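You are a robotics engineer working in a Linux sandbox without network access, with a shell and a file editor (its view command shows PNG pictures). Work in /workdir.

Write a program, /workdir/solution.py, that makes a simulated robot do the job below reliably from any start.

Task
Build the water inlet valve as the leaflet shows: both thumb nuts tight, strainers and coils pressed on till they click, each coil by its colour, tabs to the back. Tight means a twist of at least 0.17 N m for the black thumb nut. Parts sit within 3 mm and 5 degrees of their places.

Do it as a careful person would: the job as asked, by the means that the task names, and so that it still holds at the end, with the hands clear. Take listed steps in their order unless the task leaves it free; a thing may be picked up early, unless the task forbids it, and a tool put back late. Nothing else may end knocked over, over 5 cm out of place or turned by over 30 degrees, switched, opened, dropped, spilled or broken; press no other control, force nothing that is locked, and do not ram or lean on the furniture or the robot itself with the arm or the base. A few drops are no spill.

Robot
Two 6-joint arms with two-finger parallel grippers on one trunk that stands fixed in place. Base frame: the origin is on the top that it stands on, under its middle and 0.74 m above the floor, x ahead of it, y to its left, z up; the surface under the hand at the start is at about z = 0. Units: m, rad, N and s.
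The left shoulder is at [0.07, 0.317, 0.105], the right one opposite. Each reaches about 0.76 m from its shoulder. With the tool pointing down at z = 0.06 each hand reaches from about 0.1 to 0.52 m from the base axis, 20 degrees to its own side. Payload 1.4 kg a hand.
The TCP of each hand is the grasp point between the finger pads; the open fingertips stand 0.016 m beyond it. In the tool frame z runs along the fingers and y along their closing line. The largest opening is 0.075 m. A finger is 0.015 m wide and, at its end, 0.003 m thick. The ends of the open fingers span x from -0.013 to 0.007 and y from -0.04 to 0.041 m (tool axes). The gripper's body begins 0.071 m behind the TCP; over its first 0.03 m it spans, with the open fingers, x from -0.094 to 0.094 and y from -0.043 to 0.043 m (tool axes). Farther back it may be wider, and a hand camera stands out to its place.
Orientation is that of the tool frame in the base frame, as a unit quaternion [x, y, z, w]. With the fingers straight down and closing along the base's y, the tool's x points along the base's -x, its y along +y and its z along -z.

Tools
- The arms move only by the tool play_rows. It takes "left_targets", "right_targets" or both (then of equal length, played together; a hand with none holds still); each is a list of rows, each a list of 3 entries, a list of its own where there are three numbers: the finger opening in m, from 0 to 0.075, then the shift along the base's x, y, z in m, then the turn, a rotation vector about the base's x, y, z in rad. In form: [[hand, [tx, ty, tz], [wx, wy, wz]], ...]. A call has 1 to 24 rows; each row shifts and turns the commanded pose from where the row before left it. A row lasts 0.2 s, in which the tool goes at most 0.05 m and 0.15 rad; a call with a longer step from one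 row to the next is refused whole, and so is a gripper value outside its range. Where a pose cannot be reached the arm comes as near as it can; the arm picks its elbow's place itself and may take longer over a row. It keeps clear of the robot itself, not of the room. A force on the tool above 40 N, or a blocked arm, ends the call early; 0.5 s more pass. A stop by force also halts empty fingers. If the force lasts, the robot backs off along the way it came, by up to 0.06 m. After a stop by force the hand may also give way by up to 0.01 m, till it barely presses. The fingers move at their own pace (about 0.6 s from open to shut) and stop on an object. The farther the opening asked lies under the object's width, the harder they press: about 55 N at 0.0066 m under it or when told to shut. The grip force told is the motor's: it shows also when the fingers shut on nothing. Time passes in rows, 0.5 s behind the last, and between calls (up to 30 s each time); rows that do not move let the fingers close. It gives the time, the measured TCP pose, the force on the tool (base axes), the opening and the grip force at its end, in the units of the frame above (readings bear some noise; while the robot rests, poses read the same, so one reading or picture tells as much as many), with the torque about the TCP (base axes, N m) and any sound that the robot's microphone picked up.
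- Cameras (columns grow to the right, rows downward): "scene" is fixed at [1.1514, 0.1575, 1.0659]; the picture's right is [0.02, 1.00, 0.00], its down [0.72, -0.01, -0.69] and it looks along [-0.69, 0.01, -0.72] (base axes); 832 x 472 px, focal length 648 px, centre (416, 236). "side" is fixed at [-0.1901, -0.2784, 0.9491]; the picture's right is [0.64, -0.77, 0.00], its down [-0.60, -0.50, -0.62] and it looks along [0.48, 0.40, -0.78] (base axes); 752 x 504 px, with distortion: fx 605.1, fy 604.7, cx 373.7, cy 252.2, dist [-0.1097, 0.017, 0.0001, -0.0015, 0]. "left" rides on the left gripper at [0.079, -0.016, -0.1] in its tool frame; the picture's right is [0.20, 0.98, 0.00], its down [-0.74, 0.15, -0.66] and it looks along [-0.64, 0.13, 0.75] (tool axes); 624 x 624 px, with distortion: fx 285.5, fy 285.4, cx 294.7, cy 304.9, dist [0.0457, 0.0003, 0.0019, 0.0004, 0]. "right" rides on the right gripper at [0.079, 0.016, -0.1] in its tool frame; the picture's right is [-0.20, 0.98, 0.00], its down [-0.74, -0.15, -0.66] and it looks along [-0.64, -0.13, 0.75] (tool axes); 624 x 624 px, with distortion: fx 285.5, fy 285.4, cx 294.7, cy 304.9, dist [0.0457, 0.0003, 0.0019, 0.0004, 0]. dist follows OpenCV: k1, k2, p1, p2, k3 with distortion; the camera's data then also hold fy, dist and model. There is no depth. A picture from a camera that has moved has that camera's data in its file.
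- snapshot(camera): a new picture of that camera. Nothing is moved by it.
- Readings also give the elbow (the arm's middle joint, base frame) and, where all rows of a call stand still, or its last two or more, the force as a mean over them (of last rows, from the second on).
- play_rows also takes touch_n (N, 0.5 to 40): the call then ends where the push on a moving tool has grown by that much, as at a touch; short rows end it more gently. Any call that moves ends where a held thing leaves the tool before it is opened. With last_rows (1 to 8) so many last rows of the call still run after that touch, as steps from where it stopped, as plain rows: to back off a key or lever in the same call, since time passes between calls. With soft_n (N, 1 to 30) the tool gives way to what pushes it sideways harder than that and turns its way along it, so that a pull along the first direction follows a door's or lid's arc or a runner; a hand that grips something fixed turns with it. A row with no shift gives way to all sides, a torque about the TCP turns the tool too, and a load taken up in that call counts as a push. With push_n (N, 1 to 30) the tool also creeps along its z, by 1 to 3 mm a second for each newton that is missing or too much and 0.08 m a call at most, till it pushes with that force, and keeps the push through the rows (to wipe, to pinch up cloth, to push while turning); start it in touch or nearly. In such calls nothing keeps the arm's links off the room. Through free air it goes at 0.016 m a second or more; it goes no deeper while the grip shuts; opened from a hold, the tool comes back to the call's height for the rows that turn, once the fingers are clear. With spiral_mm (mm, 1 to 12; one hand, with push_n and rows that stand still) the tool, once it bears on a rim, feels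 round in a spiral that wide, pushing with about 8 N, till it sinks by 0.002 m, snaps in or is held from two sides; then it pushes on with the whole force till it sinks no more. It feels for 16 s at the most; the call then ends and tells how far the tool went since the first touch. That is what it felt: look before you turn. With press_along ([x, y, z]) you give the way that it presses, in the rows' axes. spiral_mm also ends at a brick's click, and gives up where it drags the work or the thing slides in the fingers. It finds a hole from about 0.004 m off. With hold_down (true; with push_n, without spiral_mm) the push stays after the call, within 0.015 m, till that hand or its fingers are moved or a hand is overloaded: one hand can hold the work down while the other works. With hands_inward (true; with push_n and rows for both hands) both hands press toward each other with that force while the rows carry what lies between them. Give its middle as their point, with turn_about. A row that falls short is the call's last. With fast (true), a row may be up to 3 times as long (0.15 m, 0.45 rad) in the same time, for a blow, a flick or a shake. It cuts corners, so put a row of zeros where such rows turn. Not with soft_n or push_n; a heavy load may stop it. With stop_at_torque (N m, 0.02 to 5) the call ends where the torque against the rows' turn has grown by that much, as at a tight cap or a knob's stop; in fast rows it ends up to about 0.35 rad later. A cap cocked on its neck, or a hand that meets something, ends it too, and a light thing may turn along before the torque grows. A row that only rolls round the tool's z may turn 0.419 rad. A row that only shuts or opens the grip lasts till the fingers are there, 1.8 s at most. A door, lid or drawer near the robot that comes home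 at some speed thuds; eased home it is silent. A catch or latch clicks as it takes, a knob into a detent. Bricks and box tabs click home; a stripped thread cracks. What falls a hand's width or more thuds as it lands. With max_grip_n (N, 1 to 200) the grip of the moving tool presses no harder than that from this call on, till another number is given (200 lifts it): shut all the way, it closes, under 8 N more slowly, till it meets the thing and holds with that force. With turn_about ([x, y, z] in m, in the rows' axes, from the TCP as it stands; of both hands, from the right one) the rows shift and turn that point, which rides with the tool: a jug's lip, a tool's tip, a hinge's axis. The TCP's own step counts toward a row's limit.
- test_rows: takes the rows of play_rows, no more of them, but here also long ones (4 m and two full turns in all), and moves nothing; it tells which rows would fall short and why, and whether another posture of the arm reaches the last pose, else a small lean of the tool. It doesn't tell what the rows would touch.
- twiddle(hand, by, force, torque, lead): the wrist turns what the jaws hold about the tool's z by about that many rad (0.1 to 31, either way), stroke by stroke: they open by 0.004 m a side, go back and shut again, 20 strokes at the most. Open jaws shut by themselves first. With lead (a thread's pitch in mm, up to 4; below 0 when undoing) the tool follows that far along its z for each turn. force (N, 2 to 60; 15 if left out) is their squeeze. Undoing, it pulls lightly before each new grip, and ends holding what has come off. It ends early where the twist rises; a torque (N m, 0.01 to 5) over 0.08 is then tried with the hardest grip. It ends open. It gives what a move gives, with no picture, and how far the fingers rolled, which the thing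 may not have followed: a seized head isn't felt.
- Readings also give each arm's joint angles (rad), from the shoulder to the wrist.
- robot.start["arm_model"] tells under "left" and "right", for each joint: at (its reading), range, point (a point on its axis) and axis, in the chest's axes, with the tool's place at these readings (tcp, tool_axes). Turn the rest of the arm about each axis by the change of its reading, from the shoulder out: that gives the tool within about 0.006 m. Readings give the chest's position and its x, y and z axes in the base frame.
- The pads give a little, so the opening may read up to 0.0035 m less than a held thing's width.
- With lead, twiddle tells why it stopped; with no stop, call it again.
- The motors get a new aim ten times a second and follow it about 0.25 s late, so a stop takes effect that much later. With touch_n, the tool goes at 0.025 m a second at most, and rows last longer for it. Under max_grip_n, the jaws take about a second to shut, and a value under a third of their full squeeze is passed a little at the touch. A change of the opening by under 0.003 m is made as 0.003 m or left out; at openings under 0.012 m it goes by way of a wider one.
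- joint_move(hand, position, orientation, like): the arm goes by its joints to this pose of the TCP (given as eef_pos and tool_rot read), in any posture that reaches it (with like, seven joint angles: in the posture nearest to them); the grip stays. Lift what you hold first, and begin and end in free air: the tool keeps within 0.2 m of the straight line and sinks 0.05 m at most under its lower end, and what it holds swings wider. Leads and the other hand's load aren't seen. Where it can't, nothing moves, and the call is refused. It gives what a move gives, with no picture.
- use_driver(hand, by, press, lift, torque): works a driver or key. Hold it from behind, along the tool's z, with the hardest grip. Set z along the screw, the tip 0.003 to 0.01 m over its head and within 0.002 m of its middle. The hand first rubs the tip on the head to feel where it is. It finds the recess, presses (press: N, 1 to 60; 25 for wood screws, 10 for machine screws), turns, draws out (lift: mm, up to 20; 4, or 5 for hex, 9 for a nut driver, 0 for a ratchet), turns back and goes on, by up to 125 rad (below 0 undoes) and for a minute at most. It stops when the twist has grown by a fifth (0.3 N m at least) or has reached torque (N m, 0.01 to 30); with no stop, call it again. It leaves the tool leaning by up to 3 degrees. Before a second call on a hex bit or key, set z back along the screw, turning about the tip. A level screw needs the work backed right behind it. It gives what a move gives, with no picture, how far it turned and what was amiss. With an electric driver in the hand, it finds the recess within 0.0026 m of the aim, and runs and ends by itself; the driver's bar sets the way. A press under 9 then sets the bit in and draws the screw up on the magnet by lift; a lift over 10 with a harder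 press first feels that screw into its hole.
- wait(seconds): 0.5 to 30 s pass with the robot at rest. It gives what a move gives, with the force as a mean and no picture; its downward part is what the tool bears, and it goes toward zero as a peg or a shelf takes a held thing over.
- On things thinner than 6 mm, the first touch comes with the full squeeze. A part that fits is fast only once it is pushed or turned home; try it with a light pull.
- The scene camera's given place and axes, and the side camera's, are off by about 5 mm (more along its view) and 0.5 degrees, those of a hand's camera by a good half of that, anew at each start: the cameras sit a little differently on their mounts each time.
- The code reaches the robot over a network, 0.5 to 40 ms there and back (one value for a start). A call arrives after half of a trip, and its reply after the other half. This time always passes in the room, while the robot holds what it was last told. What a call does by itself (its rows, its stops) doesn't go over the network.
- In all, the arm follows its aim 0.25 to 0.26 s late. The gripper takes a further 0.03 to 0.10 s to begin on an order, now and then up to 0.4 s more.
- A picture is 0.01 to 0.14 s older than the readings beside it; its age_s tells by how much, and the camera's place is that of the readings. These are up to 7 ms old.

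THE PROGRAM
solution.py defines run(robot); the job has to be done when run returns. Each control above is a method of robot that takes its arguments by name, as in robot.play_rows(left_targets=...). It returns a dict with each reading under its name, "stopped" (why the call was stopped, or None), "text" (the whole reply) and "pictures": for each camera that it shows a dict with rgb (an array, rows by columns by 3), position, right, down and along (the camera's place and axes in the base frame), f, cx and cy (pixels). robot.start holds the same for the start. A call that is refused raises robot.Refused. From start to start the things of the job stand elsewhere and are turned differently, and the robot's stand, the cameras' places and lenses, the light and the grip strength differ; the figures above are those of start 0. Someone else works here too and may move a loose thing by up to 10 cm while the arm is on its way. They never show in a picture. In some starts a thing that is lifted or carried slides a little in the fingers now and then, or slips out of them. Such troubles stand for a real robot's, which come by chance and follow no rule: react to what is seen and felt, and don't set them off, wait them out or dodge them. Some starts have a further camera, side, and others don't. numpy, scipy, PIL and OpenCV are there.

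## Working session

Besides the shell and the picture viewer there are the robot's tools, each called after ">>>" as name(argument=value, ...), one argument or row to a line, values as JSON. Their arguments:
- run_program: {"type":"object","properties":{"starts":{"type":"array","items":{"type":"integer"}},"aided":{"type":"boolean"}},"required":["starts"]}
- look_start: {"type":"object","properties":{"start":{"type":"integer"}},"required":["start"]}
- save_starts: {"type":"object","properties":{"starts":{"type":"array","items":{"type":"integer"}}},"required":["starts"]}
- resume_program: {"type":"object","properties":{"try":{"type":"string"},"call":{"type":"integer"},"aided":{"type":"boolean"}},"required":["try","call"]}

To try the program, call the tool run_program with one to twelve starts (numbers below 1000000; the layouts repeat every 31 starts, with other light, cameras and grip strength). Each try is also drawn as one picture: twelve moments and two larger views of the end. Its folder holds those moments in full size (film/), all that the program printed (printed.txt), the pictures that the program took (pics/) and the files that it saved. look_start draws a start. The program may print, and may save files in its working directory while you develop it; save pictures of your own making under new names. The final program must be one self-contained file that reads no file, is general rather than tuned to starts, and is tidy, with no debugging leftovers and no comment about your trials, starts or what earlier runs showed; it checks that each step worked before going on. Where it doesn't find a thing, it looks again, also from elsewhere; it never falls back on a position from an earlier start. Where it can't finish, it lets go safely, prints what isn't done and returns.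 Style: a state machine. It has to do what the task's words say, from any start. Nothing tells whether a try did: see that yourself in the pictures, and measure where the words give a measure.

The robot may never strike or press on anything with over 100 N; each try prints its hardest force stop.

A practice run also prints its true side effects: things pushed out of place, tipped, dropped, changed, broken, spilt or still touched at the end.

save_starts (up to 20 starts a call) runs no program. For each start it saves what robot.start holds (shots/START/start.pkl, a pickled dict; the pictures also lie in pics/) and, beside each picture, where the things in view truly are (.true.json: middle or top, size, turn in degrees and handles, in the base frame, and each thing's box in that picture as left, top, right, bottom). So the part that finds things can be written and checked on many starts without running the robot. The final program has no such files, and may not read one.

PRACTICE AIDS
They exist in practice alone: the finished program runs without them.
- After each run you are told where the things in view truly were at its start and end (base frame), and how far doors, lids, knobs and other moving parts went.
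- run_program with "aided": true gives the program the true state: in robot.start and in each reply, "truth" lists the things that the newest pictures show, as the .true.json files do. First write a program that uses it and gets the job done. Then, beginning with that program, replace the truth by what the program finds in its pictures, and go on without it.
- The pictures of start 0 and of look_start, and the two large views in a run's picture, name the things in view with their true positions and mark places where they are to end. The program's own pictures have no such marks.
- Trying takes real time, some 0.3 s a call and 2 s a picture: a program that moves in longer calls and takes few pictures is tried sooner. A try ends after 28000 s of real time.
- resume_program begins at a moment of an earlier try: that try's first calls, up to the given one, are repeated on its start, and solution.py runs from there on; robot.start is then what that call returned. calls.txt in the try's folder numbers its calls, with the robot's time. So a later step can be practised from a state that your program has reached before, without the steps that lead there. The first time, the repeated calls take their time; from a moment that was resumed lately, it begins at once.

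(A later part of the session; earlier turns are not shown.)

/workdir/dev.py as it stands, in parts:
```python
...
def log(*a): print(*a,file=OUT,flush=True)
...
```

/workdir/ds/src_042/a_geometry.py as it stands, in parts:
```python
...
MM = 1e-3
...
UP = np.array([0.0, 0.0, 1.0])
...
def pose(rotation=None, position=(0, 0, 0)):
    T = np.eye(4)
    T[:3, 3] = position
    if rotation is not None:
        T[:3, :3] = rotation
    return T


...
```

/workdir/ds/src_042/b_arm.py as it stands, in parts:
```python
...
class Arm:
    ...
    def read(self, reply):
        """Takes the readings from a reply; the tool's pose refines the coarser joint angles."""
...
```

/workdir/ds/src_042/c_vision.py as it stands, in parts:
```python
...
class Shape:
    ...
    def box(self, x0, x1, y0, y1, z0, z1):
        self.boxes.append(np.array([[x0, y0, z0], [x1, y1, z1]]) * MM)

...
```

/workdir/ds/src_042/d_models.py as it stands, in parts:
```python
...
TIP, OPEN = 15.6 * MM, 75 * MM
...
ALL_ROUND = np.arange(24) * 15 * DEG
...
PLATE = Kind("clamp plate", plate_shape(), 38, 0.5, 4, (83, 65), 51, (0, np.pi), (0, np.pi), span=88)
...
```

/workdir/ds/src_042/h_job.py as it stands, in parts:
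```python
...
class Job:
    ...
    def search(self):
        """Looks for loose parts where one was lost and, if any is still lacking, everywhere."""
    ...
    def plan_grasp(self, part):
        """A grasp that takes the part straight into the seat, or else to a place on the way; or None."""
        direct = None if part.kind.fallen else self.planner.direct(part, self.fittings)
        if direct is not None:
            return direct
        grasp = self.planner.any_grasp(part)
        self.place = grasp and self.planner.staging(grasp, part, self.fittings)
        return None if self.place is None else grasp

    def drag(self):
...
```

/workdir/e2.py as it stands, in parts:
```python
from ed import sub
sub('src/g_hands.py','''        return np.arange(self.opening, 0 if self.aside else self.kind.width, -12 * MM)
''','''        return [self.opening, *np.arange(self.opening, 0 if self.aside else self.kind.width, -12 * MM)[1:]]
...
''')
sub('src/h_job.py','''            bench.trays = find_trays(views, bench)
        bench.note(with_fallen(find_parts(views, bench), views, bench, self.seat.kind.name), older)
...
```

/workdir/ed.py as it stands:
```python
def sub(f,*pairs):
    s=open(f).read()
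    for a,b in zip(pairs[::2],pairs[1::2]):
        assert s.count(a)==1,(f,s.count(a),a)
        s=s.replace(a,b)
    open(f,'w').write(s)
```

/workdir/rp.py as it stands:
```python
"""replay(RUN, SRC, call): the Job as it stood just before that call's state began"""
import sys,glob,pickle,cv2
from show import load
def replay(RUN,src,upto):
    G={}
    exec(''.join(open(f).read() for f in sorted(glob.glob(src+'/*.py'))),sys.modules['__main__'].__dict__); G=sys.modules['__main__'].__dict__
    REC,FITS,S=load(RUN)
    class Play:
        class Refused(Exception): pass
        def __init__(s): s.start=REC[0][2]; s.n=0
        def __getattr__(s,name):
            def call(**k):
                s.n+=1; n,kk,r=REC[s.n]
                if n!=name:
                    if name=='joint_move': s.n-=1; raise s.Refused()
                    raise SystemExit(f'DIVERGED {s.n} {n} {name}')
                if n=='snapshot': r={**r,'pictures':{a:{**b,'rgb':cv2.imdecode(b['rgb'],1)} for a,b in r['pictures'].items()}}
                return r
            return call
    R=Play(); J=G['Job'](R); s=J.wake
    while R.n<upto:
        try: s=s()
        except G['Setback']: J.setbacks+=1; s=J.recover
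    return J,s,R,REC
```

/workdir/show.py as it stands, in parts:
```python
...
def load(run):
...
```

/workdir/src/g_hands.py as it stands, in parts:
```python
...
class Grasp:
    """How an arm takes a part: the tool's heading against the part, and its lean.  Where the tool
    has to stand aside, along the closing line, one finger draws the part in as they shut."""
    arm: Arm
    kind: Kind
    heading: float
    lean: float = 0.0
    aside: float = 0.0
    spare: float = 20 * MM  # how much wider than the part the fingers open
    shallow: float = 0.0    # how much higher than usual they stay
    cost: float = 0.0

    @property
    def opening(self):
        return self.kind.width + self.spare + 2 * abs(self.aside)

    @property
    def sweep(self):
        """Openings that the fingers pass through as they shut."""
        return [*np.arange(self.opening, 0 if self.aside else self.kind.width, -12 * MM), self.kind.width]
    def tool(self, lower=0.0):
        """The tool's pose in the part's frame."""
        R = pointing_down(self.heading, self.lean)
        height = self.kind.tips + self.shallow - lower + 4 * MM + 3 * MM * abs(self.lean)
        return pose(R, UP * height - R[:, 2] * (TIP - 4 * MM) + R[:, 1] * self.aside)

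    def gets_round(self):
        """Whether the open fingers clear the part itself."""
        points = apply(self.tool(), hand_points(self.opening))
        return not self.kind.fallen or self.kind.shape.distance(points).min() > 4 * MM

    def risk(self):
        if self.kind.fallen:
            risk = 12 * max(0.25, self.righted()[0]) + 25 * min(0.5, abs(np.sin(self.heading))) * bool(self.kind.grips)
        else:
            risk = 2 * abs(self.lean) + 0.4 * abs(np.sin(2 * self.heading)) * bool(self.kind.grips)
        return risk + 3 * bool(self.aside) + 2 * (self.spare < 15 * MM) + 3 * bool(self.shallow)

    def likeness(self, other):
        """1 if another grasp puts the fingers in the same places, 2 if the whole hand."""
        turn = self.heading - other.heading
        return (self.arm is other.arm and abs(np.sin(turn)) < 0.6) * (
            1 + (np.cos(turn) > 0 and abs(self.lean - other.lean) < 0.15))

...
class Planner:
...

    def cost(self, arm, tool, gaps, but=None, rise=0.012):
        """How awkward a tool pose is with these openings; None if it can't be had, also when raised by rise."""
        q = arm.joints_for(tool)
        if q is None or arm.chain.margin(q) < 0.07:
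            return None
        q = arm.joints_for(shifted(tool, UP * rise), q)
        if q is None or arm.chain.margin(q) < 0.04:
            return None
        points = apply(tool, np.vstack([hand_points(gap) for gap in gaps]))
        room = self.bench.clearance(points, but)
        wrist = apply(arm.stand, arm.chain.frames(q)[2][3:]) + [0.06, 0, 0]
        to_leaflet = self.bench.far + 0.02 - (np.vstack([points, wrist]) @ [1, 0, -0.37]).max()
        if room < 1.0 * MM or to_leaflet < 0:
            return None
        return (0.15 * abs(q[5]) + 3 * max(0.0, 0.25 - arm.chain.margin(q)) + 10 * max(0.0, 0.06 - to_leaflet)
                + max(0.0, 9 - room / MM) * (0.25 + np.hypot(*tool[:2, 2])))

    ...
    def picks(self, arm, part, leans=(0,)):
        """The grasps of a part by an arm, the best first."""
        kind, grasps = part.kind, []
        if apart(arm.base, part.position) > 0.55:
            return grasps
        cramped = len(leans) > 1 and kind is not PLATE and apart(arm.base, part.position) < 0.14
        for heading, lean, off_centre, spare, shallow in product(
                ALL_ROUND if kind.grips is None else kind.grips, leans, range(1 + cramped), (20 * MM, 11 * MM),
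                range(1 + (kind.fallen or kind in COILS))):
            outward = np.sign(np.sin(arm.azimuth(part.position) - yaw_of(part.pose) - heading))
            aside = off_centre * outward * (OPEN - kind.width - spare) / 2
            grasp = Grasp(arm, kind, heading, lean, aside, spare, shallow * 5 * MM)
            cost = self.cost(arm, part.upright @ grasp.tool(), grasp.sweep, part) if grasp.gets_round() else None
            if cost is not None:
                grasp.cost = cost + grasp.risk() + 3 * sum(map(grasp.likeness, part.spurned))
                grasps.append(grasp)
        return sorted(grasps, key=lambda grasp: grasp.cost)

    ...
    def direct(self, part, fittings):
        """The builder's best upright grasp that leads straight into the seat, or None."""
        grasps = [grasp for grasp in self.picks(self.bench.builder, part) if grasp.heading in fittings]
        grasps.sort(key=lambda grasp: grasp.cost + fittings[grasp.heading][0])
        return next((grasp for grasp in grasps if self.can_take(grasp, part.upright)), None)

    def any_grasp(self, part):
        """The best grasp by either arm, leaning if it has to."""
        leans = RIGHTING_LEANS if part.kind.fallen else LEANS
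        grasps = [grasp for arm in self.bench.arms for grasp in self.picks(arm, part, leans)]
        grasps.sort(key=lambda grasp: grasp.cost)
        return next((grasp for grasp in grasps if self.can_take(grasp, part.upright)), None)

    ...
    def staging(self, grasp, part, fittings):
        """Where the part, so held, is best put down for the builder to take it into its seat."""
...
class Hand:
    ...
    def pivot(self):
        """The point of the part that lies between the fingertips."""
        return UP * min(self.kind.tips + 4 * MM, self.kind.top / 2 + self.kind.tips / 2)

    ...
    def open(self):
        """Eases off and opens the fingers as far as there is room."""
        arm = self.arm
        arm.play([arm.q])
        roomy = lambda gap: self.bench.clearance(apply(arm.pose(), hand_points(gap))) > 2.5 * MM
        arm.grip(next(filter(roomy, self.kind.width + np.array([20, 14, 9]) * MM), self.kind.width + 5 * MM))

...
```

```bash
cd /workdir; cat src/d_models.py; cat dev.py
```

```text
# ------------------------------------------------------------------------------------- shapes
# The valve's frame: x along the row of bowls from HOT to COLD, y toward the back, z up from the top.

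BOWLS, POSTS, PORTS = (-46, 0, 46), (-88, 88), (-23, 23)
ROW, PORT_ROW = 15, -28.2


def valve_shape():
    shape = Shape()
    shape.box(-110, 110, -54, 54, 0, 10.8)
    shape.rectangle(-109.3, 109.3, -53.7, 53.7, 10.8)
    shape.rectangle(-66.2, 66.2, -53, -42.9, 11.1)
    shape.box(-71.8, 71.8, -8, 37.8, 10.8, 32)
    shape.rectangle(-71.8, 71.8, -8, 37.8, 32)
    for x in BOWLS:
        shape.cylinder(x, ROW, 32, 43, 21.6, 14.84)
        for z, radius in ((43, 21.6), (43, 14.84), (33, 3.7)):
            shape.circle(x, ROW, z, radius)
        shape.box(x - 6, x + 6, 37, 55, 17, 29)
    for x in PORTS:
        shape.cylinder(x, PORT_ROW, 10.8, 35.2, 13.27, 8.94)
        shape.circle(x, PORT_ROW, 35.2, 13.27)
        shape.circle(x, PORT_ROW, 35.2, 8.94)
    for x in POSTS:
        shape.cylinder(x, ROW, 10.8, 51, 6)
        shape.cylinder(x, ROW, 51, 65, 2.3)
        for y in (-42, 42):
            shape.circle(np.sign(x) * 97.8, y, 11.5, 2.7)
    return shape


def tray_shape():
    """Its floor is left out of the solids, since things stand on it."""
    shape = Shape()
    shape.rectangle(-130, 130, -130, 130, 15, spacing=12)
    for rim in (-127, 127):
        shape.box(rim - 5, rim + 5, -132, 132, 0, 15)
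        shape.box(-132, 132, rim - 5, rim + 5, 0, 15)
    return shape


def drum(shape, z0, z1, radius, bore=0.0, wall=3):
    """Adds a cylinder on the axis with all its outlines."""
    shape.cylinder(0, 0, z0, z1, radius, bore, wall)
    shape.circle(0, 0, z0, radius)
    shape.circle(0, 0, z1, radius)


def diaphragm_shape():
    shape = Shape()
    drum(shape, 0, 3.1, 14.5, wall=0)
    shape.cylinder(0, 0, 3.1, 11.5, 6.1, wall=3)
    shape.circle(0, 0, 3.1, 6.1)
    shape.cylinder(0, 0, 11.5, 13.5, 5.5)
    shape.circle(0, 0, 13.5, 5.5)
    return shape


def tube_shape():
    shape = Shape()
    drum(shape, 0, 13.9, 14.5)
    drum(shape, 13.9, 44.4, 5.95, wall=8)
    shape.cylinder(0, 0, 44.4, 46.1, 4.5)
    shape.circle(0, 0, 46.1, 4.5)
    return shape


def plate_shape():
    shape = Shape()
    shape.box(-102, 102, -19, 19, 0, 4)
    shape.rectangle(-102, 102, -19, 19, 4)
    shape.rectangle(-102, 102, -19, 19, 0)
    for x in BOWLS + POSTS:
        shape.circle(x, 0, 4, 6.75 if x in BOWLS else 3.2)
    return shape


def nut_shape():
    shape = Shape()
    shape.cylinder(0, 0, 0, 4, 7)
    drum(shape, 4.1, 13, 12.1)
    shape.circle(0, 0, 13, 2.55)
    return shape


def strainer_shape():
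    shape = Shape()
    shape.cylinder(0, 0, 0, 9.4, 8)
    drum(shape, 9.4, 17.5, 12.35)
    shape.circle(0, 0, 17.9, 9.07)
    return shape


def coil_shape():
    """The tabs point along y."""
    shape = Shape()
    drum(shape, 0, 28.7, 15.9, wall=6)
    shape.circle(0, 0, 29, 12)
    shape.circle(0, 0, 29, 6.25)
    shape.box(-8.5, 8.5, 12, 22.5, 8.3, 25.6)
    for z in (8.3, 25.6):
        shape.line((-8.5, 22.5, z), (8.5, 22.5, z), 6)
    for side in (-1, 1):
        shape.line((8.5 * side, 22.5, 8.3), (8.5 * side, 22.5, 25.6), 4)
        for z in (8.3, 25.6):
            shape.line((8.5 * side, 14, z), (8.5 * side, 22.5, z), 3)
        shape.line((1.4 * side, 31, 17.1), (7.6 * side, 31, 17.1), 3)
        for x in (1.4, 7.6):
            shape.line((x * side, 22.5, 17.1), (x * side, 31, 17.1), 3)
    return shape


# The gripper, in the tool's frame.  Each cut across a finger: z, back x, front x, thickness.
FINGER_CUTS = np.array([(15.6, -4.8, 6.4, 2.5), (2.4, -16.5, 6.8, 4.5), (-12.8, -27.5, 7.2, 6.9),
                        (-27.4, -39.0, 7.5, 12.7), (-39.0, -58.0, 7.8, 17.3), (-49.0, -89.0, 8.1, 21.2),
                        (-55.0, -89.0, 8.2, 23.5)])
TIP, OPEN = 15.6 * MM, 75 * MM


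def finger_cut(cut, gap, side):
    z, back, front, thickness = cut
    return np.array([(x, side * (gap / MM / 2 + t), z) for x in (back, front) for t in (0, thickness)]) * MM


def gripper_hulls(gap):
    """Convex bodies that cover what a hand camera shows of its own gripper."""
    hulls = [np.vstack([finger_cut(a, gap, side), finger_cut(b, gap, side)])
             for side in (-1, 1) for a, b in zip(FINGER_CUTS, FINGER_CUTS[1:])]
    return hulls + [np.array(np.meshgrid((-90, 8), (-75, 75), (-110, -59))).reshape(3, -1).T * MM]


@lru_cache(maxsize=64)
def hand_points(gap):
    """Points on the fingers and just outside the gripper's body and camera, for keeping them clear of things."""
    across = np.linspace(-1, 1, 10) * max(47, gap / MM / 2 + 25)
    points = [*product(np.linspace(-98, 98, 18), across, [-66]),
              *product((-98, 108), across[2:-2], range(-80, -160, -12))]
    for z in np.r_[np.arange(15.6, -30, -4), -34, -39, -44, -49, -55]:
        back, front, thickness = (np.interp(-z, -FINGER_CUTS[:, 0], FINGER_CUTS[:, k]) for k in (1, 2, 3))
        points += [(x, side * (gap / MM / 2 + t), z) for side in (-1, 1) for t in (0, thickness)
                   for x in np.linspace(back, front, int((front - back) / 6) + 2)]
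    return np.array(points) * MM


def finger_shape(gap):
    """The fingers' edges that the hand camera shows clearly."""
    shape = Shape()
    inner = [(5.37, 0, 15.63), (-4.82, 0, 15.58), (-16.55, 0, 2.43), (-37.31, 0, -27.4)]
    outer = [(5.37, 0, 15.63), (6.41, 2.42, 15.55), (7.21, 6.86, -12.76), (8.17, 22.96, -53.57)]
    for side in (-1, 1):
        for corners, counts in ((inner, (6, 12, 12)), (outer, (2, 14, 16))):
            corners = [(x, side * (gap / MM / 2 + t), z) for x, t, z in corners]
            for a, b, count in zip(corners, corners[1:], counts):
                shape.line(a, b, count)
    return shape


@dataclass(eq=False)
class Kind:
    """What there is to know about handling one kind of part."""
    name: str
    shape: Shape
    width: float         # between the fingers
    tips: float          # height of the fingertips over the part's foot while it is held
    top: float           # the part's height
    mouths: tuple        # heights of its foot over the table where it has to be in line to go on
    seated: float        # and where it is home
    grips: tuple = None  # headings of the tool against the part; any, if it is round
    turns: tuple = None  # turns of the part against the valve that are right; any, if it is round
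    fasten: str = "lay"  # "lay", "press" or "screw"
    slide: float = 0.0   # the last bit of the way, which it slides by itself or is screwed
    span: float = 0.0    # from its middle to its farthest hole

    def __post_init__(self):
        for length in ("width", "tips", "top", "mouths", "seated", "slide", "span"):
            setattr(self, length, np.multiply(getattr(self, length), MM))

    @property
    def fallen(self):
        return isinstance(self.shape, Tipped)


def widest_drum(shape):
    """Its lower and upper end and its radius."""
    return max(shape.cylinders, key=lambda cylinder: cylinder[4])[2:5]


def ways_to_lie(kind, underside, tilts):
    """The kinds that a part turns into when it falls over toward x, to be gripped across its widest
    drum.  underside holds the radii of the edges on its foot, tilts its (tilt, roll) in degrees."""
    shape, (z0, z1, widest) = copy(kind.shape), widest_drum(kind.shape)
    for radius in underside:
        shape.circle(0, 0, 0, radius)
    shape.walls = [(cylinder, 2 * count if cylinder[4] == widest else count // 2) for cylinder, count in shape.walls]
    for tilt, roll in tilts:
        lie = pose(rot([0, tilt * DEG, 0])) @ standing(-UP * (z0 + z1) / 2, roll * DEG)
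        corners = apply(lie, np.vstack(shape.hulls()))
        low, (_, width, top) = corners.min(0), np.ptp(corners, axis=0)
        tipped = Tipped(shape, shifted(lie, [0, -low[1] - width / 2, -low[2]]))
        grips = None if tilt == 180 and kind.grips is None else tuple(ALL_ROUND)
        yield Kind(kind.name, tipped, width / MM, max(1.5, -low[2] / MM - 9), top / MM, kind.mouths / MM, 0, grips)


ALL_ROUND = np.arange(24) * 15 * DEG
COIL_GRIPS = tuple(np.array([-90, -105, -75, -118, -62, 90, 75, 105]) * DEG)  # the fingers miss the tabs' block

DIAPHRAGM = Kind("diaphragm", diaphragm_shape(), 12.5, 6.8, 13.5, (43,), 33, slide=4.0)
TUBE = Kind("guide tube", tube_shape(), 12, 24, 46, (43,), 37)
PLATE = Kind("clamp plate", plate_shape(), 38, 0.5, 4, (83, 65), 51, (0, np.pi), (0, np.pi), span=88)
NUT = Kind("thumb nut", nut_shape(), 24.5, 4.5, 13, (65,), 55, fasten="screw", slide=4.0)
STRAINER = Kind("strainer", strainer_shape(), 24.5, 11.3, 18, (35.2,), 25.8, fasten="press")
RED, WHITE, BLUE = COILS = [Kind(colour + " coil", coil_shape(), 32, 14.5, 29, (83,), 55, COIL_GRIPS, (0,), "press")
                            for colour in ("red", "white", "blue")]
KINDS = [DIAPHRAGM, TUBE, PLATE, NUT, STRAINER] + COILS
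COIL_TILTS = [(49, -90), (90, -90), (90, -20), (90, 90), (90, 200), (180, 90)]
FALLEN = [*ways_to_lie(DIAPHRAGM, (), [(134, 0)]),
          *ways_to_lie(TUBE, (7,), [(106, 0)]),
          *ways_to_lie(NUT, (2.55, 7), [(90, 0), (180, 0)]),
          *ways_to_lie(STRAINER, (6.9,), [(62, 0), (90, 0), (180, 0)]),
          *(way for coil in COILS for way in ways_to_lie(coil, (6.25,), COIL_TILTS))]
VALVE, TRAY = valve_shape(), tray_shape()

# The leaflet's steps in their order: which part goes where.
LEAFLET = ([(DIAPHRAGM, x, ROW) for x in BOWLS] + [(TUBE, x, ROW) for x in BOWLS] + [(PLATE, 0, ROW)]
           + [(NUT, x, ROW) for x in POSTS] + [(STRAINER, x, PORT_ROW) for x in PORTS]
           + [(coil, x, ROW) for coil, x in zip(COILS, BOWLS)])


@lru_cache(maxsize=None)
def assembled(steps, pending=False, exact=False):
    """The valve's shape after so many steps.  A pending part, that of the next step, only hides what
    is behind it; so does the plate, which has some play, in the exact shape."""
    shape = VALVE
    for step, (kind, x, y) in enumerate(LEAFLET[:steps + pending]):
        edges = step < steps and kind is not DIAPHRAGM and not (exact and kind is PLATE)
        shape = shape.joined(kind.shape, np.array([x * MM, y * MM, kind.seated]), edges)
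    return shape


# ---- development harness
import pickle, time, traceback
np.set_printoptions(precision=2,suppress=True,linewidth=200)
import sys,os,resource; T0=time.time()
class Stream:
    f=open('rec00.pkl','wb'); k=0
    def append(s,x):
        if s.f.tell()>30e6: s.k+=1; s.f=open(f'rec{s.k:02d}.pkl','wb')
        pickle.dump(x,s.f); s.f.flush()
REC=Stream(); OUT=open('log.txt','w'); NPIC=[0]
def log(*a): print(*a,file=OUT,flush=True)
class Rec:
    def __init__(s,r): s.r=r; s.start=r.start; s.Refused=r.Refused; s.n=0; s.t=0; s.truth=r.start.get('truth',[]); REC.append(('start',{},r.start))
    def __getattr__(s,name):
        def call(**k):
            s.n+=1; rep=getattr(s.r,name)(**k); s.t=rep.get('t',s.t); c=dict(rep)
            if name=='snapshot':
                NPIC[0]+=1; s.truth=rep.get('truth',[]); c['pictures']={a:{**b,'rgb':cv2.imencode('.png',b['rgb'])[1]} for a,b in rep['pictures'].items()}
            elif name!='test_rows':
                extra=[l for l in rep['text'].split('\n') if not any(l.startswith(p) for p in('t:','left_','right_','chest','left joints allow','right joints allow','truth'))]
                if extra or rep['stopped']: log(f'   [{s.n} t={s.t}] {name}',{a:b for a,b in k.items() if 'targets' not in a},rep['stopped'],extra)
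            REC.append((name,k,c)); return rep
        return call
_fit=fit; FITS=[]; QUIET=[0]
def fit(view,shape,guess,spread,*a,**k):
    f=_fit(view,shape,guess,spread,*a,**k); d=difference(f.pose,guess)
    if QUIET[0]: return f
    name=next((k.name for k in KINDS if k.shape is shape),'fallen' if isinstance(shape,Tipped) else 'screened' if isinstance(shape,Screened) else 'valve' if len(shape.points)>300 else 'other')
    log(f'   fit#{NPIC[0]} {name} q={f.quality:.2f} n={f.count} at',f.pose[:3,3]*1e3,f'tilt {tilt_of(f.pose)/DEG:.1f} moved',d[:3]*1e3,d[3:]/DEG)
    FITS.append((NPIC[0],name,shape.outline(view,f.pose)[1].astype(np.float32),f.quality)); return f
_settle=Arm.settle
def settle(s,goal,*a,**k):
    n=s.robot.n; e0=difference(goal,s.pose()); ok=_settle(s,goal,*a,**k); e=difference(goal,s.pose())
    log(f'   settle {ok} calls={s.robot.n-n} from',e0[:3]*1e3,e0[3:]/DEG,'to',e[:3]*1e3,e[3:]/DEG); return ok
Arm.settle=settle
def finish(robot):
    REC.append(('fits',{},FITS)); log('calls',robot.n,'pictures',NPIC[0],'t',robot.t,'cpu',time.process_time(),'wall',time.time()-T0,'MB',resource.getrusage(0).ru_maxrss//1024)
NAMES={'black thumb nut':'thumb nut'}
def rel(R,b,name,at):
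    v=[a for a in R.truth if a['name']=='valve body']
    if v: R.W=standing(v[0]['centre'][:2]+[0],v[0]['yaw']*DEG)
    if 'W' not in R.__dict__: return
    for a in R.truth:
        p=apply(inv(R.W),a['centre'])
        if NAMES.get(a['name'],a['name'])==name and apart(p,at)<.022: log('   truth',a['name'],p*1e3,'yaw',round(a['yaw']-yaw_of(R.W)/DEG),'tilt',a.get('tilt'))
def trace(cls,name,after=None):
    f=getattr(cls,name)
    def g(s,*a,**k):
        try: r=f(s,*a,**k)
        except Exception as e:
            if not hasattr(e,'told'): e.told=1; log(f'SETBACK in {name}: {e} [call {RR[0].n} pic {NPIC[0]}]','' if isinstance(e,Setback) else traceback.format_exc())
            raise
        if after: after(s,r,*a)
        return r
    g.__name__=name; setattr(cls,name,g)
RR=[None]
def _chosen(j,r):
    if j.hand: g=j.hand.grasp; log('=====',j.seat,'call',RR[0].n,'t',RR[0].t,'wall',round(time.time()-T0),g.arm.side,'part',j.part.position*1e3,f'heading {g.heading/DEG:.0f} lean {g.lean} cost {g.cost:.2f}','place',None if j.place is None else (j.place[:2,3]*1e3,round(yaw_of(j.place)/DEG)))
def _radial(h,v): o=h.arm.outward(h.foot()[:3,3]); return np.array([o,np.cross(UP,o),UP])@v
trace(Job,'choose',_chosen)
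for n_ in('pick','hand_over','insert','press','press_on_top','screw','release','recover','survey','calibrate'): trace(Job,n_)
trace(Hand,'drag',lambda h,r,p:log(' DRAGGED',p.position*1e3,'to',h.arm.pose()[:3,3]*1e3))
for n_ in('drag','check','inspect','search','put_aside','give_up','withdraw'): trace(Job,n_)
def _in_seat(b,*a):
    QUIET[0]+=1
    try: T=_is(b,*a)
    finally: QUIET[0]-=1
    d=None if T is None else difference(T,a[0].pose())
    log(' INSEAT',NPIC[0],*([None] if d is None else [d[:3]*1e3,d[3:]/DEG])); rel(RR[0],b,a[0].kind.name,a[0].position); return T
_is=Bench.in_seat; Bench.in_seat=_in_seat
def _look(h,view,fresh=False):
    old=h.held; QUIET[0]+=1
    try: _lh(h,view,fresh)
    finally: QUIET[0]-=1
    if h.held is not old: d=difference(h.held,old); log(' HELD' if fresh else ' SLID',NPIC[0],h.held[:3,3]*1e3,'by',d[:3]*1e3,d[3:]/DEG)
    FITS.append((NPIC[0],'held',h.kind.shape.outline(copy_unhidden(view),view.tool@h.held)[1].astype(np.float32),0))
def copy_unhidden(v): v=copy(v); v.hidden=v.hidden*0; return v
_lh=Hand.look_in_hand; Hand.look_in_hand=_look
def _rim(h,p):
    old=h.held; _lr(h,p); log(' RIM',(h.held-old)[:3,3]*1e3)
_lr=Hand.learn_from_rim; Hand.learn_from_rim=_rim
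trace(Hand,'take',lambda h,r,*a:log(' TAKEN gap',h.arm.gap,'held',h.held[:3,3]*1e3,'tilt %.1f'%(tilt_of(h.foot())/DEG)))
trace(Hand,'align',lambda h,m,*a:log(' ALIGNED',_radial(h,(h.foot()-m)[:3,3])*1e3,difference(h.foot(),m)[3:]/DEG,'call',RR[0].n))
def _entered(h,r,m,p):
    log(' ENTER',r,_radial(h,(h.foot()-m)[:3,3])*1e3,'F',h.arm.force)
    if r and BIAS:
        QUIET[0]+=1
        v=h.bench.picture(h.arm); v.hide(h.kind.shape.hulls(),h.foot()); V=h.bench.lock_valve(v,h.bench.valve); QUIET[0]-=1
        if V is not None:
            e=(h.foot()-V@p)[:3,3]; u=(h.foot()-v.camera)[:3,3]; u/=np.linalg.norm(u); uh=u[:2]/np.hypot(*u[:2])
            log(' BIAS',h.kind.name.split()[-1],'%.2f %.2f %.2f'%(e[:2]@uh*1e3,(uh[0]*e[1]-uh[1]*e[0])*1e3,np.hypot(*u[:2])))
BIAS=False
trace(Hand,'enter',_entered)
trace(Hand,'lower',lambda h,r,*a:log(' LOWER short %.1f'%(r*1e3),'F',h.arm.force))
trace(Hand,'bear',lambda h,r,F,*a:log(' BEAR',F,r,'z %.1f'%((h.arm.pose() if h.held is None else h.foot())[2,3]*1e3),'F',h.arm.force))
trace(Hand,'swing_limit',lambda h,r,*a:log(' LIMIT %.2f'%r))
trace(Hand,'regrip',lambda h,r,*a:log(' REGRIP',h.arm.gap,'z %.1f'%((h.arm.pose()[2,3]-TIP)*1e3)))
trace(Hand,'tighten',lambda h,r,ax,*a:log(' TIGHTEN',r,'swing %.2f'%h.swing(ax)))
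trace(Bench,'calibrate_joints',lambda b,r,a,*k:log('CALIBRATED',a.side,a.offset/DEG,a.stand[:3,3]*1e3,r[:3,3]*1e3))
trace(Bench,'survey',lambda b,r,*a:log('SURVEYED',NPIC[0],len(r)))
def quiet(name):
    f=globals()[name]
    def g(*a,**k):
        QUIET[0]+=1
        try: r=f(*a,**k)
        finally: QUIET[0]-=1
        if name=='find_parts': log('PARTS',[(p.kind.name,np.round(p.position*1e3).tolist(),round(yaw_of(p.pose)/DEG)) for p in r])
        if name=='with_fallen': log('FALLEN',[(p.kind.name,round(tilt_of(p.kind.shape.lie)/DEG),np.round(p.position*1e3).tolist(),round(yaw_of(p.pose)/DEG)) for p in r if p.kind.fallen],'TRUE',[(t['name'],t['tilt'],t['centre']) for t in RR[0].truth if t['name']==a[3]])
        if name=='find_trays': log('TRAYS',[(np.round(T[:2,3]*1e3).tolist(),round(yaw_of(T)/DEG)) for T in r])
        return r
    globals()[name]=g
for n_ in('find_parts','find_trays','with_fallen'): quiet(n_)
trace(Bench,'refind_valve',lambda b,r:log('REFOUND',b.valve[:2,3]*1e3,yaw_of(b.valve)/DEG))
def run(robot):
    R=RR[0]=Rec(robot)
    try: experiment(R) if 'experiment' in globals() else Job(R).run()
    except Exception: log(traceback.format_exc()); print(traceback.format_exc()[-300:])
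    finish(R)
Job.PATIENCE=5
```

```bash
cd /workdir; cat > t116.py <<'E'
import glob,pickle,re,ast,numpy as np
rows=[]
for d in sorted(glob.glob('runs/0[34][0-9]_start*')):
    try: L=open(d+'/log.txt').read()
    except: continue
    m=re.search(r'^TRAYS (.*)$',L,re.M)
    if not m or 'CALIBRATED' not in L: continue
    try: st=pickle.load(open(d+'/rec00.pkl','rb'))[2]
    except Exception as e: continue
    T=[t for t in st.get('truth',[]) if 'tray' in t['name']]
    est=ast.literal_eval(m.group(1))
    s=''
    for p,y in est:
        if not T: break
        t=min(T,key=lambda t:np.hypot(*(np.array(t.get('centre',t.get('top'))[:2])*1e3-p)))
        c=np.array(t.get('centre',t.get('top'))[:2])*1e3
        s+=f' {c} err {np.array(p)-c} yaw {(y-t["yaw"]+45)%90-45}'
    cal=re.findall(r'CALIBRATED (\w+) (\[.*?\]) (\[.*?\]) (\[.*?\])',L)
    V=[t for t in st['truth'] if t['name']=='valve body']
    print(d[5:],s,'| stand',cal[-1][2], 'V',cal[0][3],V[0]['centre'][:2] if V else '')
print(T)
E
python t116.py | tail -52 | cut -c1-210
```

```text
035_start9  [ 284. -350.] err [-18.   2.] yaw 0.0 [ 284. -350.] err [-26. 566.] yaw 0.0 | stand [-25.03   0.86   0.89] V [212.84 -52.01   0.  ] [0.232, -0.053]
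036_start310  [334. 460.] err [  -6. -558.] yaw 3.0 [334. 460.] err [-8.  0.] yaw 0.0 | stand [-16.78  -9.42  -0.36] V [332.4 185.5   0. ] [0.334, 0.183]
036_start311  | stand [-0.34 -9.15  0.02] V [243.58 185.66   0.  ] [0.25, 0.189]
036_start312  [ 284. -350.] err [  6. 564.] yaw 0.0 [ 284. -350.] err [ 8. -2.] yaw 0.0 | stand [11.26 -3.07 -0.06] V [269.6  -80.24   0.  ] [0.261, -0.078]
036_start313  [334. 460.] err [ -14. -554.] yaw 2.0 [334. 460.] err [-22.   8.] yaw 0.0 | stand [-14.17  -3.5   -0.16] V [305.98 207.39   0.  ] [0.323, 0.203]
036_start314  [334. 460.] err [  -6. -558.] yaw 2.0 [334. 460.] err [-6.  2.] yaw 0.0 | stand [ -5.63 -10.44   0.21] V [263.9  188.42   0.  ] [0.271, 0.192]
036_start315  | stand [ 4.84 -9.8   0.38] V [251.17 164.63   0.  ] [0.253, 0.169]
036_start316  [334. 460.] err [-10.  10.] yaw 0.0 [334. 460.] err [   4. -552.] yaw 2.0 | stand [14.35 -0.2   0.29] V [300.82 205.72   0.  ] [0.303, 0.199]
036_start322  [334. 460.] err [ -24. -562.] yaw 0.0 [334. 460.] err [-24.  -6.] yaw 0.0 | stand [-24.13  -5.6    0.16] V [292.86 171.59   0.  ] [0.317, 0.175]
036_start325  [ 284. -350.] err [ -4. 564.] yaw 0.0 [ 284. -350.] err [-2. -2.] yaw 0.0 | stand [7.51 0.06 0.04] V [239.14 -78.22   0.  ] [0.239, -0.077]
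036_start332  | stand [-0.04 -2.83  0.26] V [332.32 205.67   0.  ] [0.337, 0.205]
036_start335  [ 334. -100.] err [ -8. 568.] yaw 0.0 [ 334. -100.] err [6. 6.] yaw 2.0 | stand [ 4.5  -1.91  0.08] V [324.92 238.31   0.  ] [0.324, 0.231]
036_start339  [334. 460.] err [-16.   6.] yaw 0.0 [334. 460.] err [  -8. -556.] yaw 0.0 | stand [ 8.05 -1.43  0.32] V [320.21 214.01   0.  ] [0.331, 0.211]
037_start2  [ 284. -350.] err [ 10. 562.] yaw 0.0 [ 284. -350.] err [ 8. -2.] yaw 0.0 | stand [11.38 -3.01  0.05] V [269.99 -80.48   0.  ] [0.261, -0.078]
037_start33  [ 284. -350.] err [  6. 562.] yaw -2.0 [ 284. -350.] err [ 8. -2.] yaw 0.0 | stand [ 9.95 -1.82 -0.06] V [269.44 -79.44   0.  ] [0.261, -0.078]
038_start348  [ 334. -100.] err [ 12. -10.] yaw 0.0 [ 334. -100.] err [ 10. 560.] yaw 0.0 | stand [30.74 -7.9   0.32] V [275.45 173.97   0.  ] [0.262, 0.178]
038_start349  [ 278. -346.] err [ 12. 568.] yaw 0.0 [ 278. -346.] err [18.  6.] yaw 1.0 | stand [4.39 6.11 0.28] V [263.11 -72.95   0.  ] [0.251, -0.08]
038_start351  [334. 460.] err [-20.   8.] yaw 0.0 [334. 460.] err [ -16. -562.] yaw 2.0 | stand [-6.69 -4.8   0.07] V [322.99 165.42   0.  ] [0.339, 0.162]
038_start352  [ 334. -100.] err [  0. 560.] yaw 0.0 [ 334. -100.] err [2. 2.] yaw 0.0 | stand [12.38 -7.62  0.03] V [244.07 198.35   0.  ] [0.241, 0.197]
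038_start353  [334. 460.] err [ -24. -564.] yaw 0.0 [334. 460.] err [-26.   0.] yaw 0.0 | stand [-21.79  -4.94   0.07] V [293.62 171.8    0.  ] [0.317, 0.175]
038_start354  [ 334. -100.] err [ -8. 556.] yaw 0.0 [ 334. -100.] err [-2. -4.] yaw 0.0 | stand [-3.64 -8.62 -0.14] V [316.93 173.87   0.  ] [0.318, 0.178]
038_start355  [ 334. -100.] err [-2.  6.] yaw 2.0 [ 334. -100.] err [-14. 568.] yaw 0.0 | stand [14.35 -7.47  0.09] V [297.79 188.64   0.  ] [0.304, 0.185]
038_start357  [ 334. -100.] err [ 10. 566.] yaw 0.0 [ 334. -100.] err [14.  8.] yaw 2.0 | stand [19.24 -3.88 -0.11] V [265.23 186.81   0.  ] [0.252, 0.184]
038_start358  [ 284. -350.] err [0. 6.] yaw 0.0 [ 284. -350.] err [  2. 558.] yaw 0.0 | stand [13.45  3.68  0.17] V [225.71 -74.27   0.  ] [0.224, -0.076]
038_start359  [334. 460.] err [-4.  6.] yaw 2.0 [334. 460.] err [  10. -556.] yaw 2.0 | stand [ -2.08 -12.07   0.14] V [342.37 198.92   0.  ] [0.339, 0.195]
038_start360  [334. 260.] err [-12.   4.] yaw 0.0 [334. 260.] err [ -16. -542.] yaw 2.0 | stand [-12.77  -1.29   0.39] V [265.16 -46.19   0.  ] [0.271, -0.047]
038_start361  [334. 460.] err [-30.  -4.] yaw 0.0 [334. 460.] err [ -20. -554.] yaw 0.0 | stand [-8.99 -4.33  0.22] V [311.22 192.7    0.  ] [0.336, 0.192]
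041_start374  [ 284. -350.] err [8. 0.] yaw 0.0 [ 284. -350.] err [  8. 560.] yaw 0.0 | stand [11.28 -3.3  -0.04] V [269.69 -80.69   0.  ] [0.261, -0.078]
041_start380  [ 278. -346.] err [ 14. 566.] yaw -2.0 [ 278. -346.] err [16.  6.] yaw 1.0 | stand [4.38 5.89 0.14] V [262.4  -74.34   0.  ] [0.251, -0.08]
041_start387  [ 284. -350.] err [ -2. 564.] yaw 0.0 [ 284. -350.] err [-2.  0.] yaw 0.0 | stand [ 7.8   0.55 -0.18] V [239.19 -78.35   0.  ] [0.239, -0.077]
041_start389  [ 284. -350.] err [  4. 568.] yaw 0.0 [ 284. -350.] err [-2.  2.] yaw 0.0 | stand [14.33  3.81  0.07] V [225.71 -73.47   0.  ] [0.224, -0.076]
041_start391  [334. 260.] err [-14.   6.] yaw 0.0 [334. 260.] err [ -16. -542.] yaw 2.0 | stand [-12.81  -1.07   0.33] V [264.06 -45.38   0.  ] [0.271, -0.047]
041_start393  [ 334. -100.] err [0. 8.] yaw 2.0 [ 334. -100.] err [ -4. 568.] yaw -2.0 | stand [21.76 -2.07  0.41] V [298.98 216.57   0.  ] [0.3, 0.211]
041_start395  [ 334. -350.] err [10.  4.] yaw 0.0 [ 334. -350.] err [  8. 566.] yaw 0.0 | stand [ 8.38  1.26 -0.21] V [301.68 -71.83   0.  ] [0.29, -0.073]
041_start396  [ 334. -100.] err [-8.  2.] yaw 0.0 [ 334. -100.] err [-14. 566.] yaw 0.0 | stand [-12.99  -3.07  -0.29] V [292.82 181.47   0.  ] [0.302, 0.181]
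041_start398  [ 284. -350.] err [10.  6.] yaw 0.0 [ 284. -350.] err [ 10. 570.] yaw 0.0 | stand [17.04  8.29  1.14] V [247.76 -39.87   0.  ] [0.237, -0.044]
041_start399  [ 334. -400.] err [-12.  -2.] yaw 0.0 [ 334. -400.] err [-14. 562.] yaw 0.0 | stand [-4.83 -2.28  0.29] V [ 280.82 -144.      0.  ] [0.29, -0.14]
041_start400  | stand [-6.37 -9.95 -0.03] V [285.04 205.01   0.  ] [0.288, 0.21]
041_start402  [334. 460.] err [0. 2.] yaw 0.0 [334. 460.] err [   6. -560.] yaw 0.0 | stand [13.13 -5.73 -0.24] V [279.8  198.76   0.  ] [0.275, 0.199]
042_start403  [334. 460.] err [  -6. -554.] yaw 3.0 [334. 460.] err [-8.  2.] yaw 0.0 | stand [-17.26  -9.77  -0.55] V [332.27 185.19   0.  ] [0.334, 0.183]
042_start404  | stand [-2.37 -7.98  0.07] V [242.84 186.17   0.  ] [0.25, 0.189]
042_start406  [334. 460.] err [ -20. -556.] yaw 0.0 [334. 460.] err [-20.   2.] yaw 0.0 | stand [-20.28   3.59  -0.2 ] V [304.13 204.75   0.  ] [0.323, 0.203]
042_start407  [334. 460.] err [  -2. -564.] yaw 0.0 [334. 460.] err [-10.   4.] yaw 0.0 | stand [ -5.48 -10.7    0.08] V [264.75 188.52   0.  ] [0.271, 0.192]
042_start408  | stand [ 5.7  -8.77  0.33] V [250.92 164.82   0.  ] [0.253, 0.169]
042_start409  [334. 460.] err [-12.   8.] yaw 2.0 [334. 460.] err [   4. -550.] yaw 0.0 | stand [12.78  1.49  0.3 ] V [299.95 206.83   0.  ] [0.303, 0.199]
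042_start410  [ 334. -100.] err [16. -6.] yaw 0.0 [ 334. -100.] err [ 10. 560.] yaw 0.0 | stand [37.01 -8.94  0.45] V [278.48 174.28   0.  ] [0.262, 0.178]
042_start411  [ 278. -346.] err [ 16. 566.] yaw -2.0 [ 278. -346.] err [16.  8.] yaw 1.0 | stand [4.16 7.32 0.33] V [262.93 -74.1    0.  ] [0.251, -0.08]
042_start412  [ 284. -350.] err [-20.   2.] yaw 0.0 [ 284. -350.] err [-24. 564.] yaw 2.0 | stand [-24.87   1.71   0.9 ] V [212.9  -52.38   0.  ] [0.232, -0.053]
042_start413  [334. 460.] err [ -10. -552.] yaw 2.0 [334. 460.] err [-22.   8.] yaw 0.0 | stand [-8.11 -4.77  0.1 ] V [323.66 165.33   0.  ] [0.339, 0.162]
042_start414  [ 334. -100.] err [6. 2.] yaw 2.0 [ 334. -100.] err [ -2. 564.] yaw 0.0 | stand [14.16 -8.23  0.03] V [245.1  197.74   0.  ] [0.241, 0.197]
042_start415  [334. 460.] err [-22.  -4.] yaw -2.0 [334. 460.] err [ -24. -560.] yaw 0.0 | stand [-23.05  -4.83   0.08] V [293.07 172.26   0.  ] [0.317, 0.175]
[{'name': 'seal tray', 'centre': [0.334, 0.46, 0.007], 'size': [0.26, 0.27, 0.014], 'yaw': -90.0, 'tilt': 0, 'foot_top_z': [0.0, 0.014]}]
```

```bash
cd /workdir; grep -h "===== clamp" runs/0[34]*_start*/log.txt | grep -v "place None" | sed -E 's/.*(left|right) part (\[[^]]*\]) (heading.*cost [0-9.]+) place \(array\((.*)\)/\1 \3 \4/' | awk '{print $1,$3,$5,$7,$8,$9,$10,$11}' | sort -k4 -n | tail -14; python - <<'E'
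from ed import sub
sub('src/g_hands.py',
'''    shallow: float = 0.0    # how much higher than usual they stay
''','''    shallow: float = 0.0    # how much higher than usual they stay
    along: float = 0.0      # how far from the plate's middle they take it
''',
'''        return pose(R, UP * height - R[:, 2] * (TIP - 4 * MM) + R[:, 1] * self.aside)''',
'''        return pose(R, [self.along, 0, height] - R[:, 2] * (TIP - 4 * MM) + R[:, 1] * self.aside)''',
'''        return risk + 3 * bool(self.aside) + 2 * (self.spare < 15 * MM) + 3 * bool(self.shallow)''',
'''        risk += 2.5 * bool(self.along) + 30 * abs(self.along)
        return risk + 3 * bool(self.aside) + 2 * (self.spare < 15 * MM) + 3 * bool(self.shallow)''',
'''        return (self.arm is other.arm and abs(np.sin(turn)) < 0.6) * (
            1 + (np.cos(turn) > 0 and abs(self.lean - other.lean) < 0.15))''',
'''        return (self.arm is other.arm and abs(np.sin(turn)) < 0.6 and self.along == other.along) * (
            1 + (np.cos(turn) > 0 and abs(self.lean - other.lean) < 0.15 and self.spare == other.spare))''',
'''    def cost(self, arm, tool, gaps, but=None, rise=0.012):''','''    def cost(self, arm, tool, gaps, but=None, rise=0.012, wariness=1):''',
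'''                + max(0.0, 9 - room / MM) * (0.25 + np.hypot(*tool[:2, 2])))''',
'''                + max(0.0, 9 - room / MM) * (0.25 + np.hypot(*tool[:2, 2])) * wariness)''',
'''        """The grasps of a part by an arm, the best first."""''',
'''        """The grasps of a part by an arm, the best first; after a vain one, room counts for more."""''',
'''        for heading, lean, off_centre, spare, shallow in product(
                ALL_ROUND if kind.grips is None else kind.grips, leans, range(1 + cramped), (20 * MM, 11 * MM),
                range(1 + (kind.fallen or kind in COILS))):
''','''        for heading, lean, off_centre, spare, shallow, along in product(
                ALL_ROUND if kind.grips is None else kind.grips, leans, range(1 + cramped), (20 * MM, 11 * MM),
                range(1 + (kind.fallen or kind in COILS)),
                range(-40, 41, 20) if len(leans) > 1 and kind is PLATE else (0,)):
''',
'''            grasp = Grasp(arm, kind, heading, lean, aside, spare, shallow * 5 * MM)
            cost = self.cost(arm, part.upright @ grasp.tool(), grasp.sweep, part) if grasp.gets_round() else None
            if cost is not None:
''','''            grasp = Grasp(arm, kind, heading, lean, aside, spare, shallow * 5 * MM, along * MM)
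            if not grasp.gets_round():
                continue
            cost = self.cost(arm, part.upright @ grasp.tool(), grasp.sweep, part, wariness=3 if part.spurned else 1)
            if cost is not None:
''',
'''        return UP * min(self.kind.tips + 4 * MM, self.kind.top / 2 + self.kind.tips / 2)''',
'''        return np.array([self.grasp.along, 0, min(self.kind.tips + 4 * MM, self.kind.top / 2 + self.kind.tips / 2)])''')
sub('src/h_job.py',
'''        if direct is not None:
            return direct
        grasp = self.planner.any_grasp(part)
        self.place = grasp and self.planner.staging(grasp, part, self.fittings)
        return None if self.place is None else grasp
''','''        if direct is not None and not part.spurned:
            return direct
        grasp = self.planner.any_grasp(part)
        if grasp is not None and (direct is None or grasp.cost + 2 < direct.cost):
            self.place = self.planner.staging(grasp, part, self.fittings)
        return direct if self.place is None else grasp
''')
sub('src/d_models.py','''    for rim in (-127, 127):
        shape.box(rim - 5, rim + 5, -132, 132, 0, 15)
        shape.box(-132, 132, rim - 5, rim + 5, 0, 15)''','''    for rim in ((-135, -122), (122, 135)):
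        shape.box(*rim, -135, 135, 0, 15)
        shape.box(-135, 135, *rim, 0, 15)''')
E
cat mkres.py; ls ds | tail -3
```

```text
right 0 0 0.13 [150., 10.]), 90 
right 0 0 0.13 [150., 6.]), 90 
right 0 0 0.13 [150., 8.]), 90 
right 0 0 0.13 [150., 8.]), 90 
right 0 0 0.13 [150., 8.]), 90 
right 0 0 0.14 [130., -14.]), 90 
right 0 0 0.14 [130., -14.]), 90 
right 0 0 0.14 [130., 4.]), 90 
right 0 0 0.14 [150., -16.]), 90 
right 0 0 0.14 [150., -24.]), 90 
right 0 0 0.14 [150., 14.]), 90 
right 0 0 0.14 [150., 8.]), 90 
right 0 0 0.15 [130., -18.]), 90 
right 0 -0.23 6.42 [150., 8.]), 15 
"""mkres.py RUN CALL [script]: solution.py goes on from the first state that began at or after CALL"""
import sys,io,os,pickle,base64,zlib,glob
from rp import replay
RUN,CALL=sys.argv[1],int(sys.argv[2]); cache=f'runs/{RUN}/job_{CALL}.pkl'
if not os.path.exists(cache):
    J,s,R,REC=replay(RUN,'ds/src_'+RUN[:3],CALL)
    J.views=[]
    class P(pickle.Pickler):
        def persistent_id(self,o):
            if o is R: return -1
            if isinstance(o,Kind): return next(i for i,k in enumerate(KINDS+FALLEN) if k is o)
    f=io.BytesIO(); P(f).dump(J)
    start={k:v for k,v in REC[0][2].items() if k!='pictures'}
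    start['pictures']={k:{**v,'rgb':np.full_like(v['rgb'],60)} for k,v in REC[0][2]['pictures'].items()}
    pickle.dump((f.getvalue(),s.__name__,R.n,start),open(cache,'wb'))
job,state,n,start=pickle.load(open(cache,'rb'))
blob=base64.b64encode(zlib.compress(open(cache,'rb').read())).decode()
head=f'''
import base64,zlib,io
def restore(R):
    job,state,R.n,R.start=pickle.loads(zlib.decompress(base64.b64decode({blob!r})))
    class U(pickle.Unpickler):
        def find_class(s,m,n): return globals()[n] if m=='__main__' else super().find_class(m,n)
        def persistent_load(s,i): return R if i<0 else (KINDS+FALLEN)[i]
    J=U(io.BytesIO(job)).load(); F=Job(R)
    for a,b in((J,F),(J.bench,F.bench)):
        for k,v in b.__dict__.items(): a.__dict__.setdefault(k,v)
    return J,getattr(J,state)
STEPS={os.environ.get("STEPS",99)}
def experiment(R):
    J,s=restore(R); J.wake=s; t=J.tick_off; left=[STEPS]
    def tick():
        r=t(); left[0]-=1; return r if left[0] else J.withdraw
    J.tick_off=tick; J.run()
'''
open('solution.py','w').write(''.join(open(f).read() for f in sorted(glob.glob('src/*.py')))+open('dev.py').read()+head+(open(sys.argv[3]).read() if len(sys.argv)>3 else ''))
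print('resume at call',n,'state',state)
src_038
src_041
src_042
```

```bash
cd /workdir; (STEPS=1 python mkres.py 042_start407 455 > /dev/null &) ; STEPS=1 python mkres.py 042_start415 495; grep -n "SURVEYED\|=====" runs/042_start415/log.txt | tail -14 | cut -c1-100
```

```text
resume at call 495 state search
207:SURVEYED 93 3
210:===== clamp plate at +0 mm call 470 t 651.4 wall 810 left part [221.34  42.89  12.07] heading 18
216:SURVEYED 101 3
219:===== clamp plate at +0 mm call 515 t 722.6 wall 914 left part [219.13  65.23   8.29] heading 18
227:SURVEYED 108 3
230:===== clamp plate at +0 mm call 582 t 815.5 wall 1082 left part [220.89  66.34   8.58] heading 1
238:SURVEYED 118 3
241:===== clamp plate at +0 mm call 650 t 918.4 wall 1270 left part [223.06  65.23   7.92] heading 1
249:SURVEYED 128 3
252:===== clamp plate at +0 mm call 717 t 1017.5 wall 1432 left part [220.24  67.07   8.51] heading 
258:SURVEYED 136 3
261:===== clamp plate at +0 mm call 774 t 1102.0 wall 1547 left part [230.73  66.63   0.11] heading 
269:SURVEYED 146 3
272:===== clamp plate at +0 mm call 841 t 1201.4 wall 1690 left part [231.35  67.25  -0.4 ] heading 
```

>>> resume_program(
  try="042_start415",
  call=495,
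  aided=true,
)

```text
start 415: the program ran to its end; ended at 1006 s after 230 calls; force stops 0; side effects: none; picture: runs/043_start415/film.png
truly, at the start (base frame, m): valve body middle [0.317, 0.175, 0.033], turned 16.0 degrees; diaphragm middle [0.245, 0.62, 0.007], turned -95.0 degrees; guide tube middle [0.326, 0.53, 0.027], turned -90.0 degrees; diaphragm middle [0.184, 0.598, 0.007], turned 75.0 degrees; guide tube middle [0.326, 0.46, 0.027], turned -90.0 degrees; diaphragm middle [0.256, 0.39, 0.011], turned -90.0 degrees; guide tube middle [0.326, 0.39, 0.027], turned -90.0 degrees; clamp plate middle [0.354, -0.1, 0.018], turned -90.0 degrees; black thumb nut middle [0.421, -0.04, 0.011], turned -90.0 degrees; strainer middle [0.396, 0.475, 0.013], turned -90.0 degrees; black thumb nut middle [0.421, -0.12, 0.011], turned -90.0 degrees; strainer middle [0.396, 0.405, 0.013], turned -90.0 degrees; red coil middle [0.272, -0.092, 0.019], turned 6.0 degrees; white coil middle [0.232, -0.166, 0.019], turned 96.0 degrees; blue coil middle [0.26, -0.028, 0.019], turned -90.0 degrees; seal tray middle [0.334, 0.46, 0.007], turned -90.0 degrees
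truly, at the end (base frame, m): valve body middle [0.317, 0.175, 0.033], turned 16.0 degrees; diaphragm middle [0.357, 0.201, 0.04], turned 130.0 degrees; guide tube middle [0.357, 0.201, 0.06], turned 152.0 degrees; guide tube middle [0.313, 0.189, 0.06], turned 166.0 degrees; diaphragm middle [0.269, 0.177, 0.04], turned 165.0 degrees; guide tube middle [0.269, 0.176, 0.06], turned -178.0 degrees; clamp plate middle [0.312, 0.189, 0.053], turned 16.0 degrees; black thumb nut middle [0.421, -0.04, 0.011], turned -90.0 degrees; strainer middle [0.396, 0.475, 0.013], turned -90.0 degrees; black thumb nut middle [0.421, -0.12, 0.011], turned -90.0 degrees; strainer middle [0.396, 0.405, 0.013], turned -90.0 degrees; red coil middle [0.272, -0.092, 0.019], turned 6.0 degrees; white coil middle [0.232, -0.166, 0.019], turned 96.0 degrees; blue coil middle [0.261, -0.029, 0.019], turned -89.0 degrees; seal tray middle [0.334, 0.46, 0.007], turned -90.0 degrees; coil tray middle [0.334, -0.1, 0.008], turned -90.0 degrees
Setback: the fingers did not get round the clamp plate.
Setback: the clamp plate slipped out of the fingers.
Not done: thumb nut at -88 mm, thumb nut at +88 mm, strainer at -23 mm, strainer at +23 mm, red coil at -46 mm, white coil at +0 mm, blue coil at +46 mm.
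```

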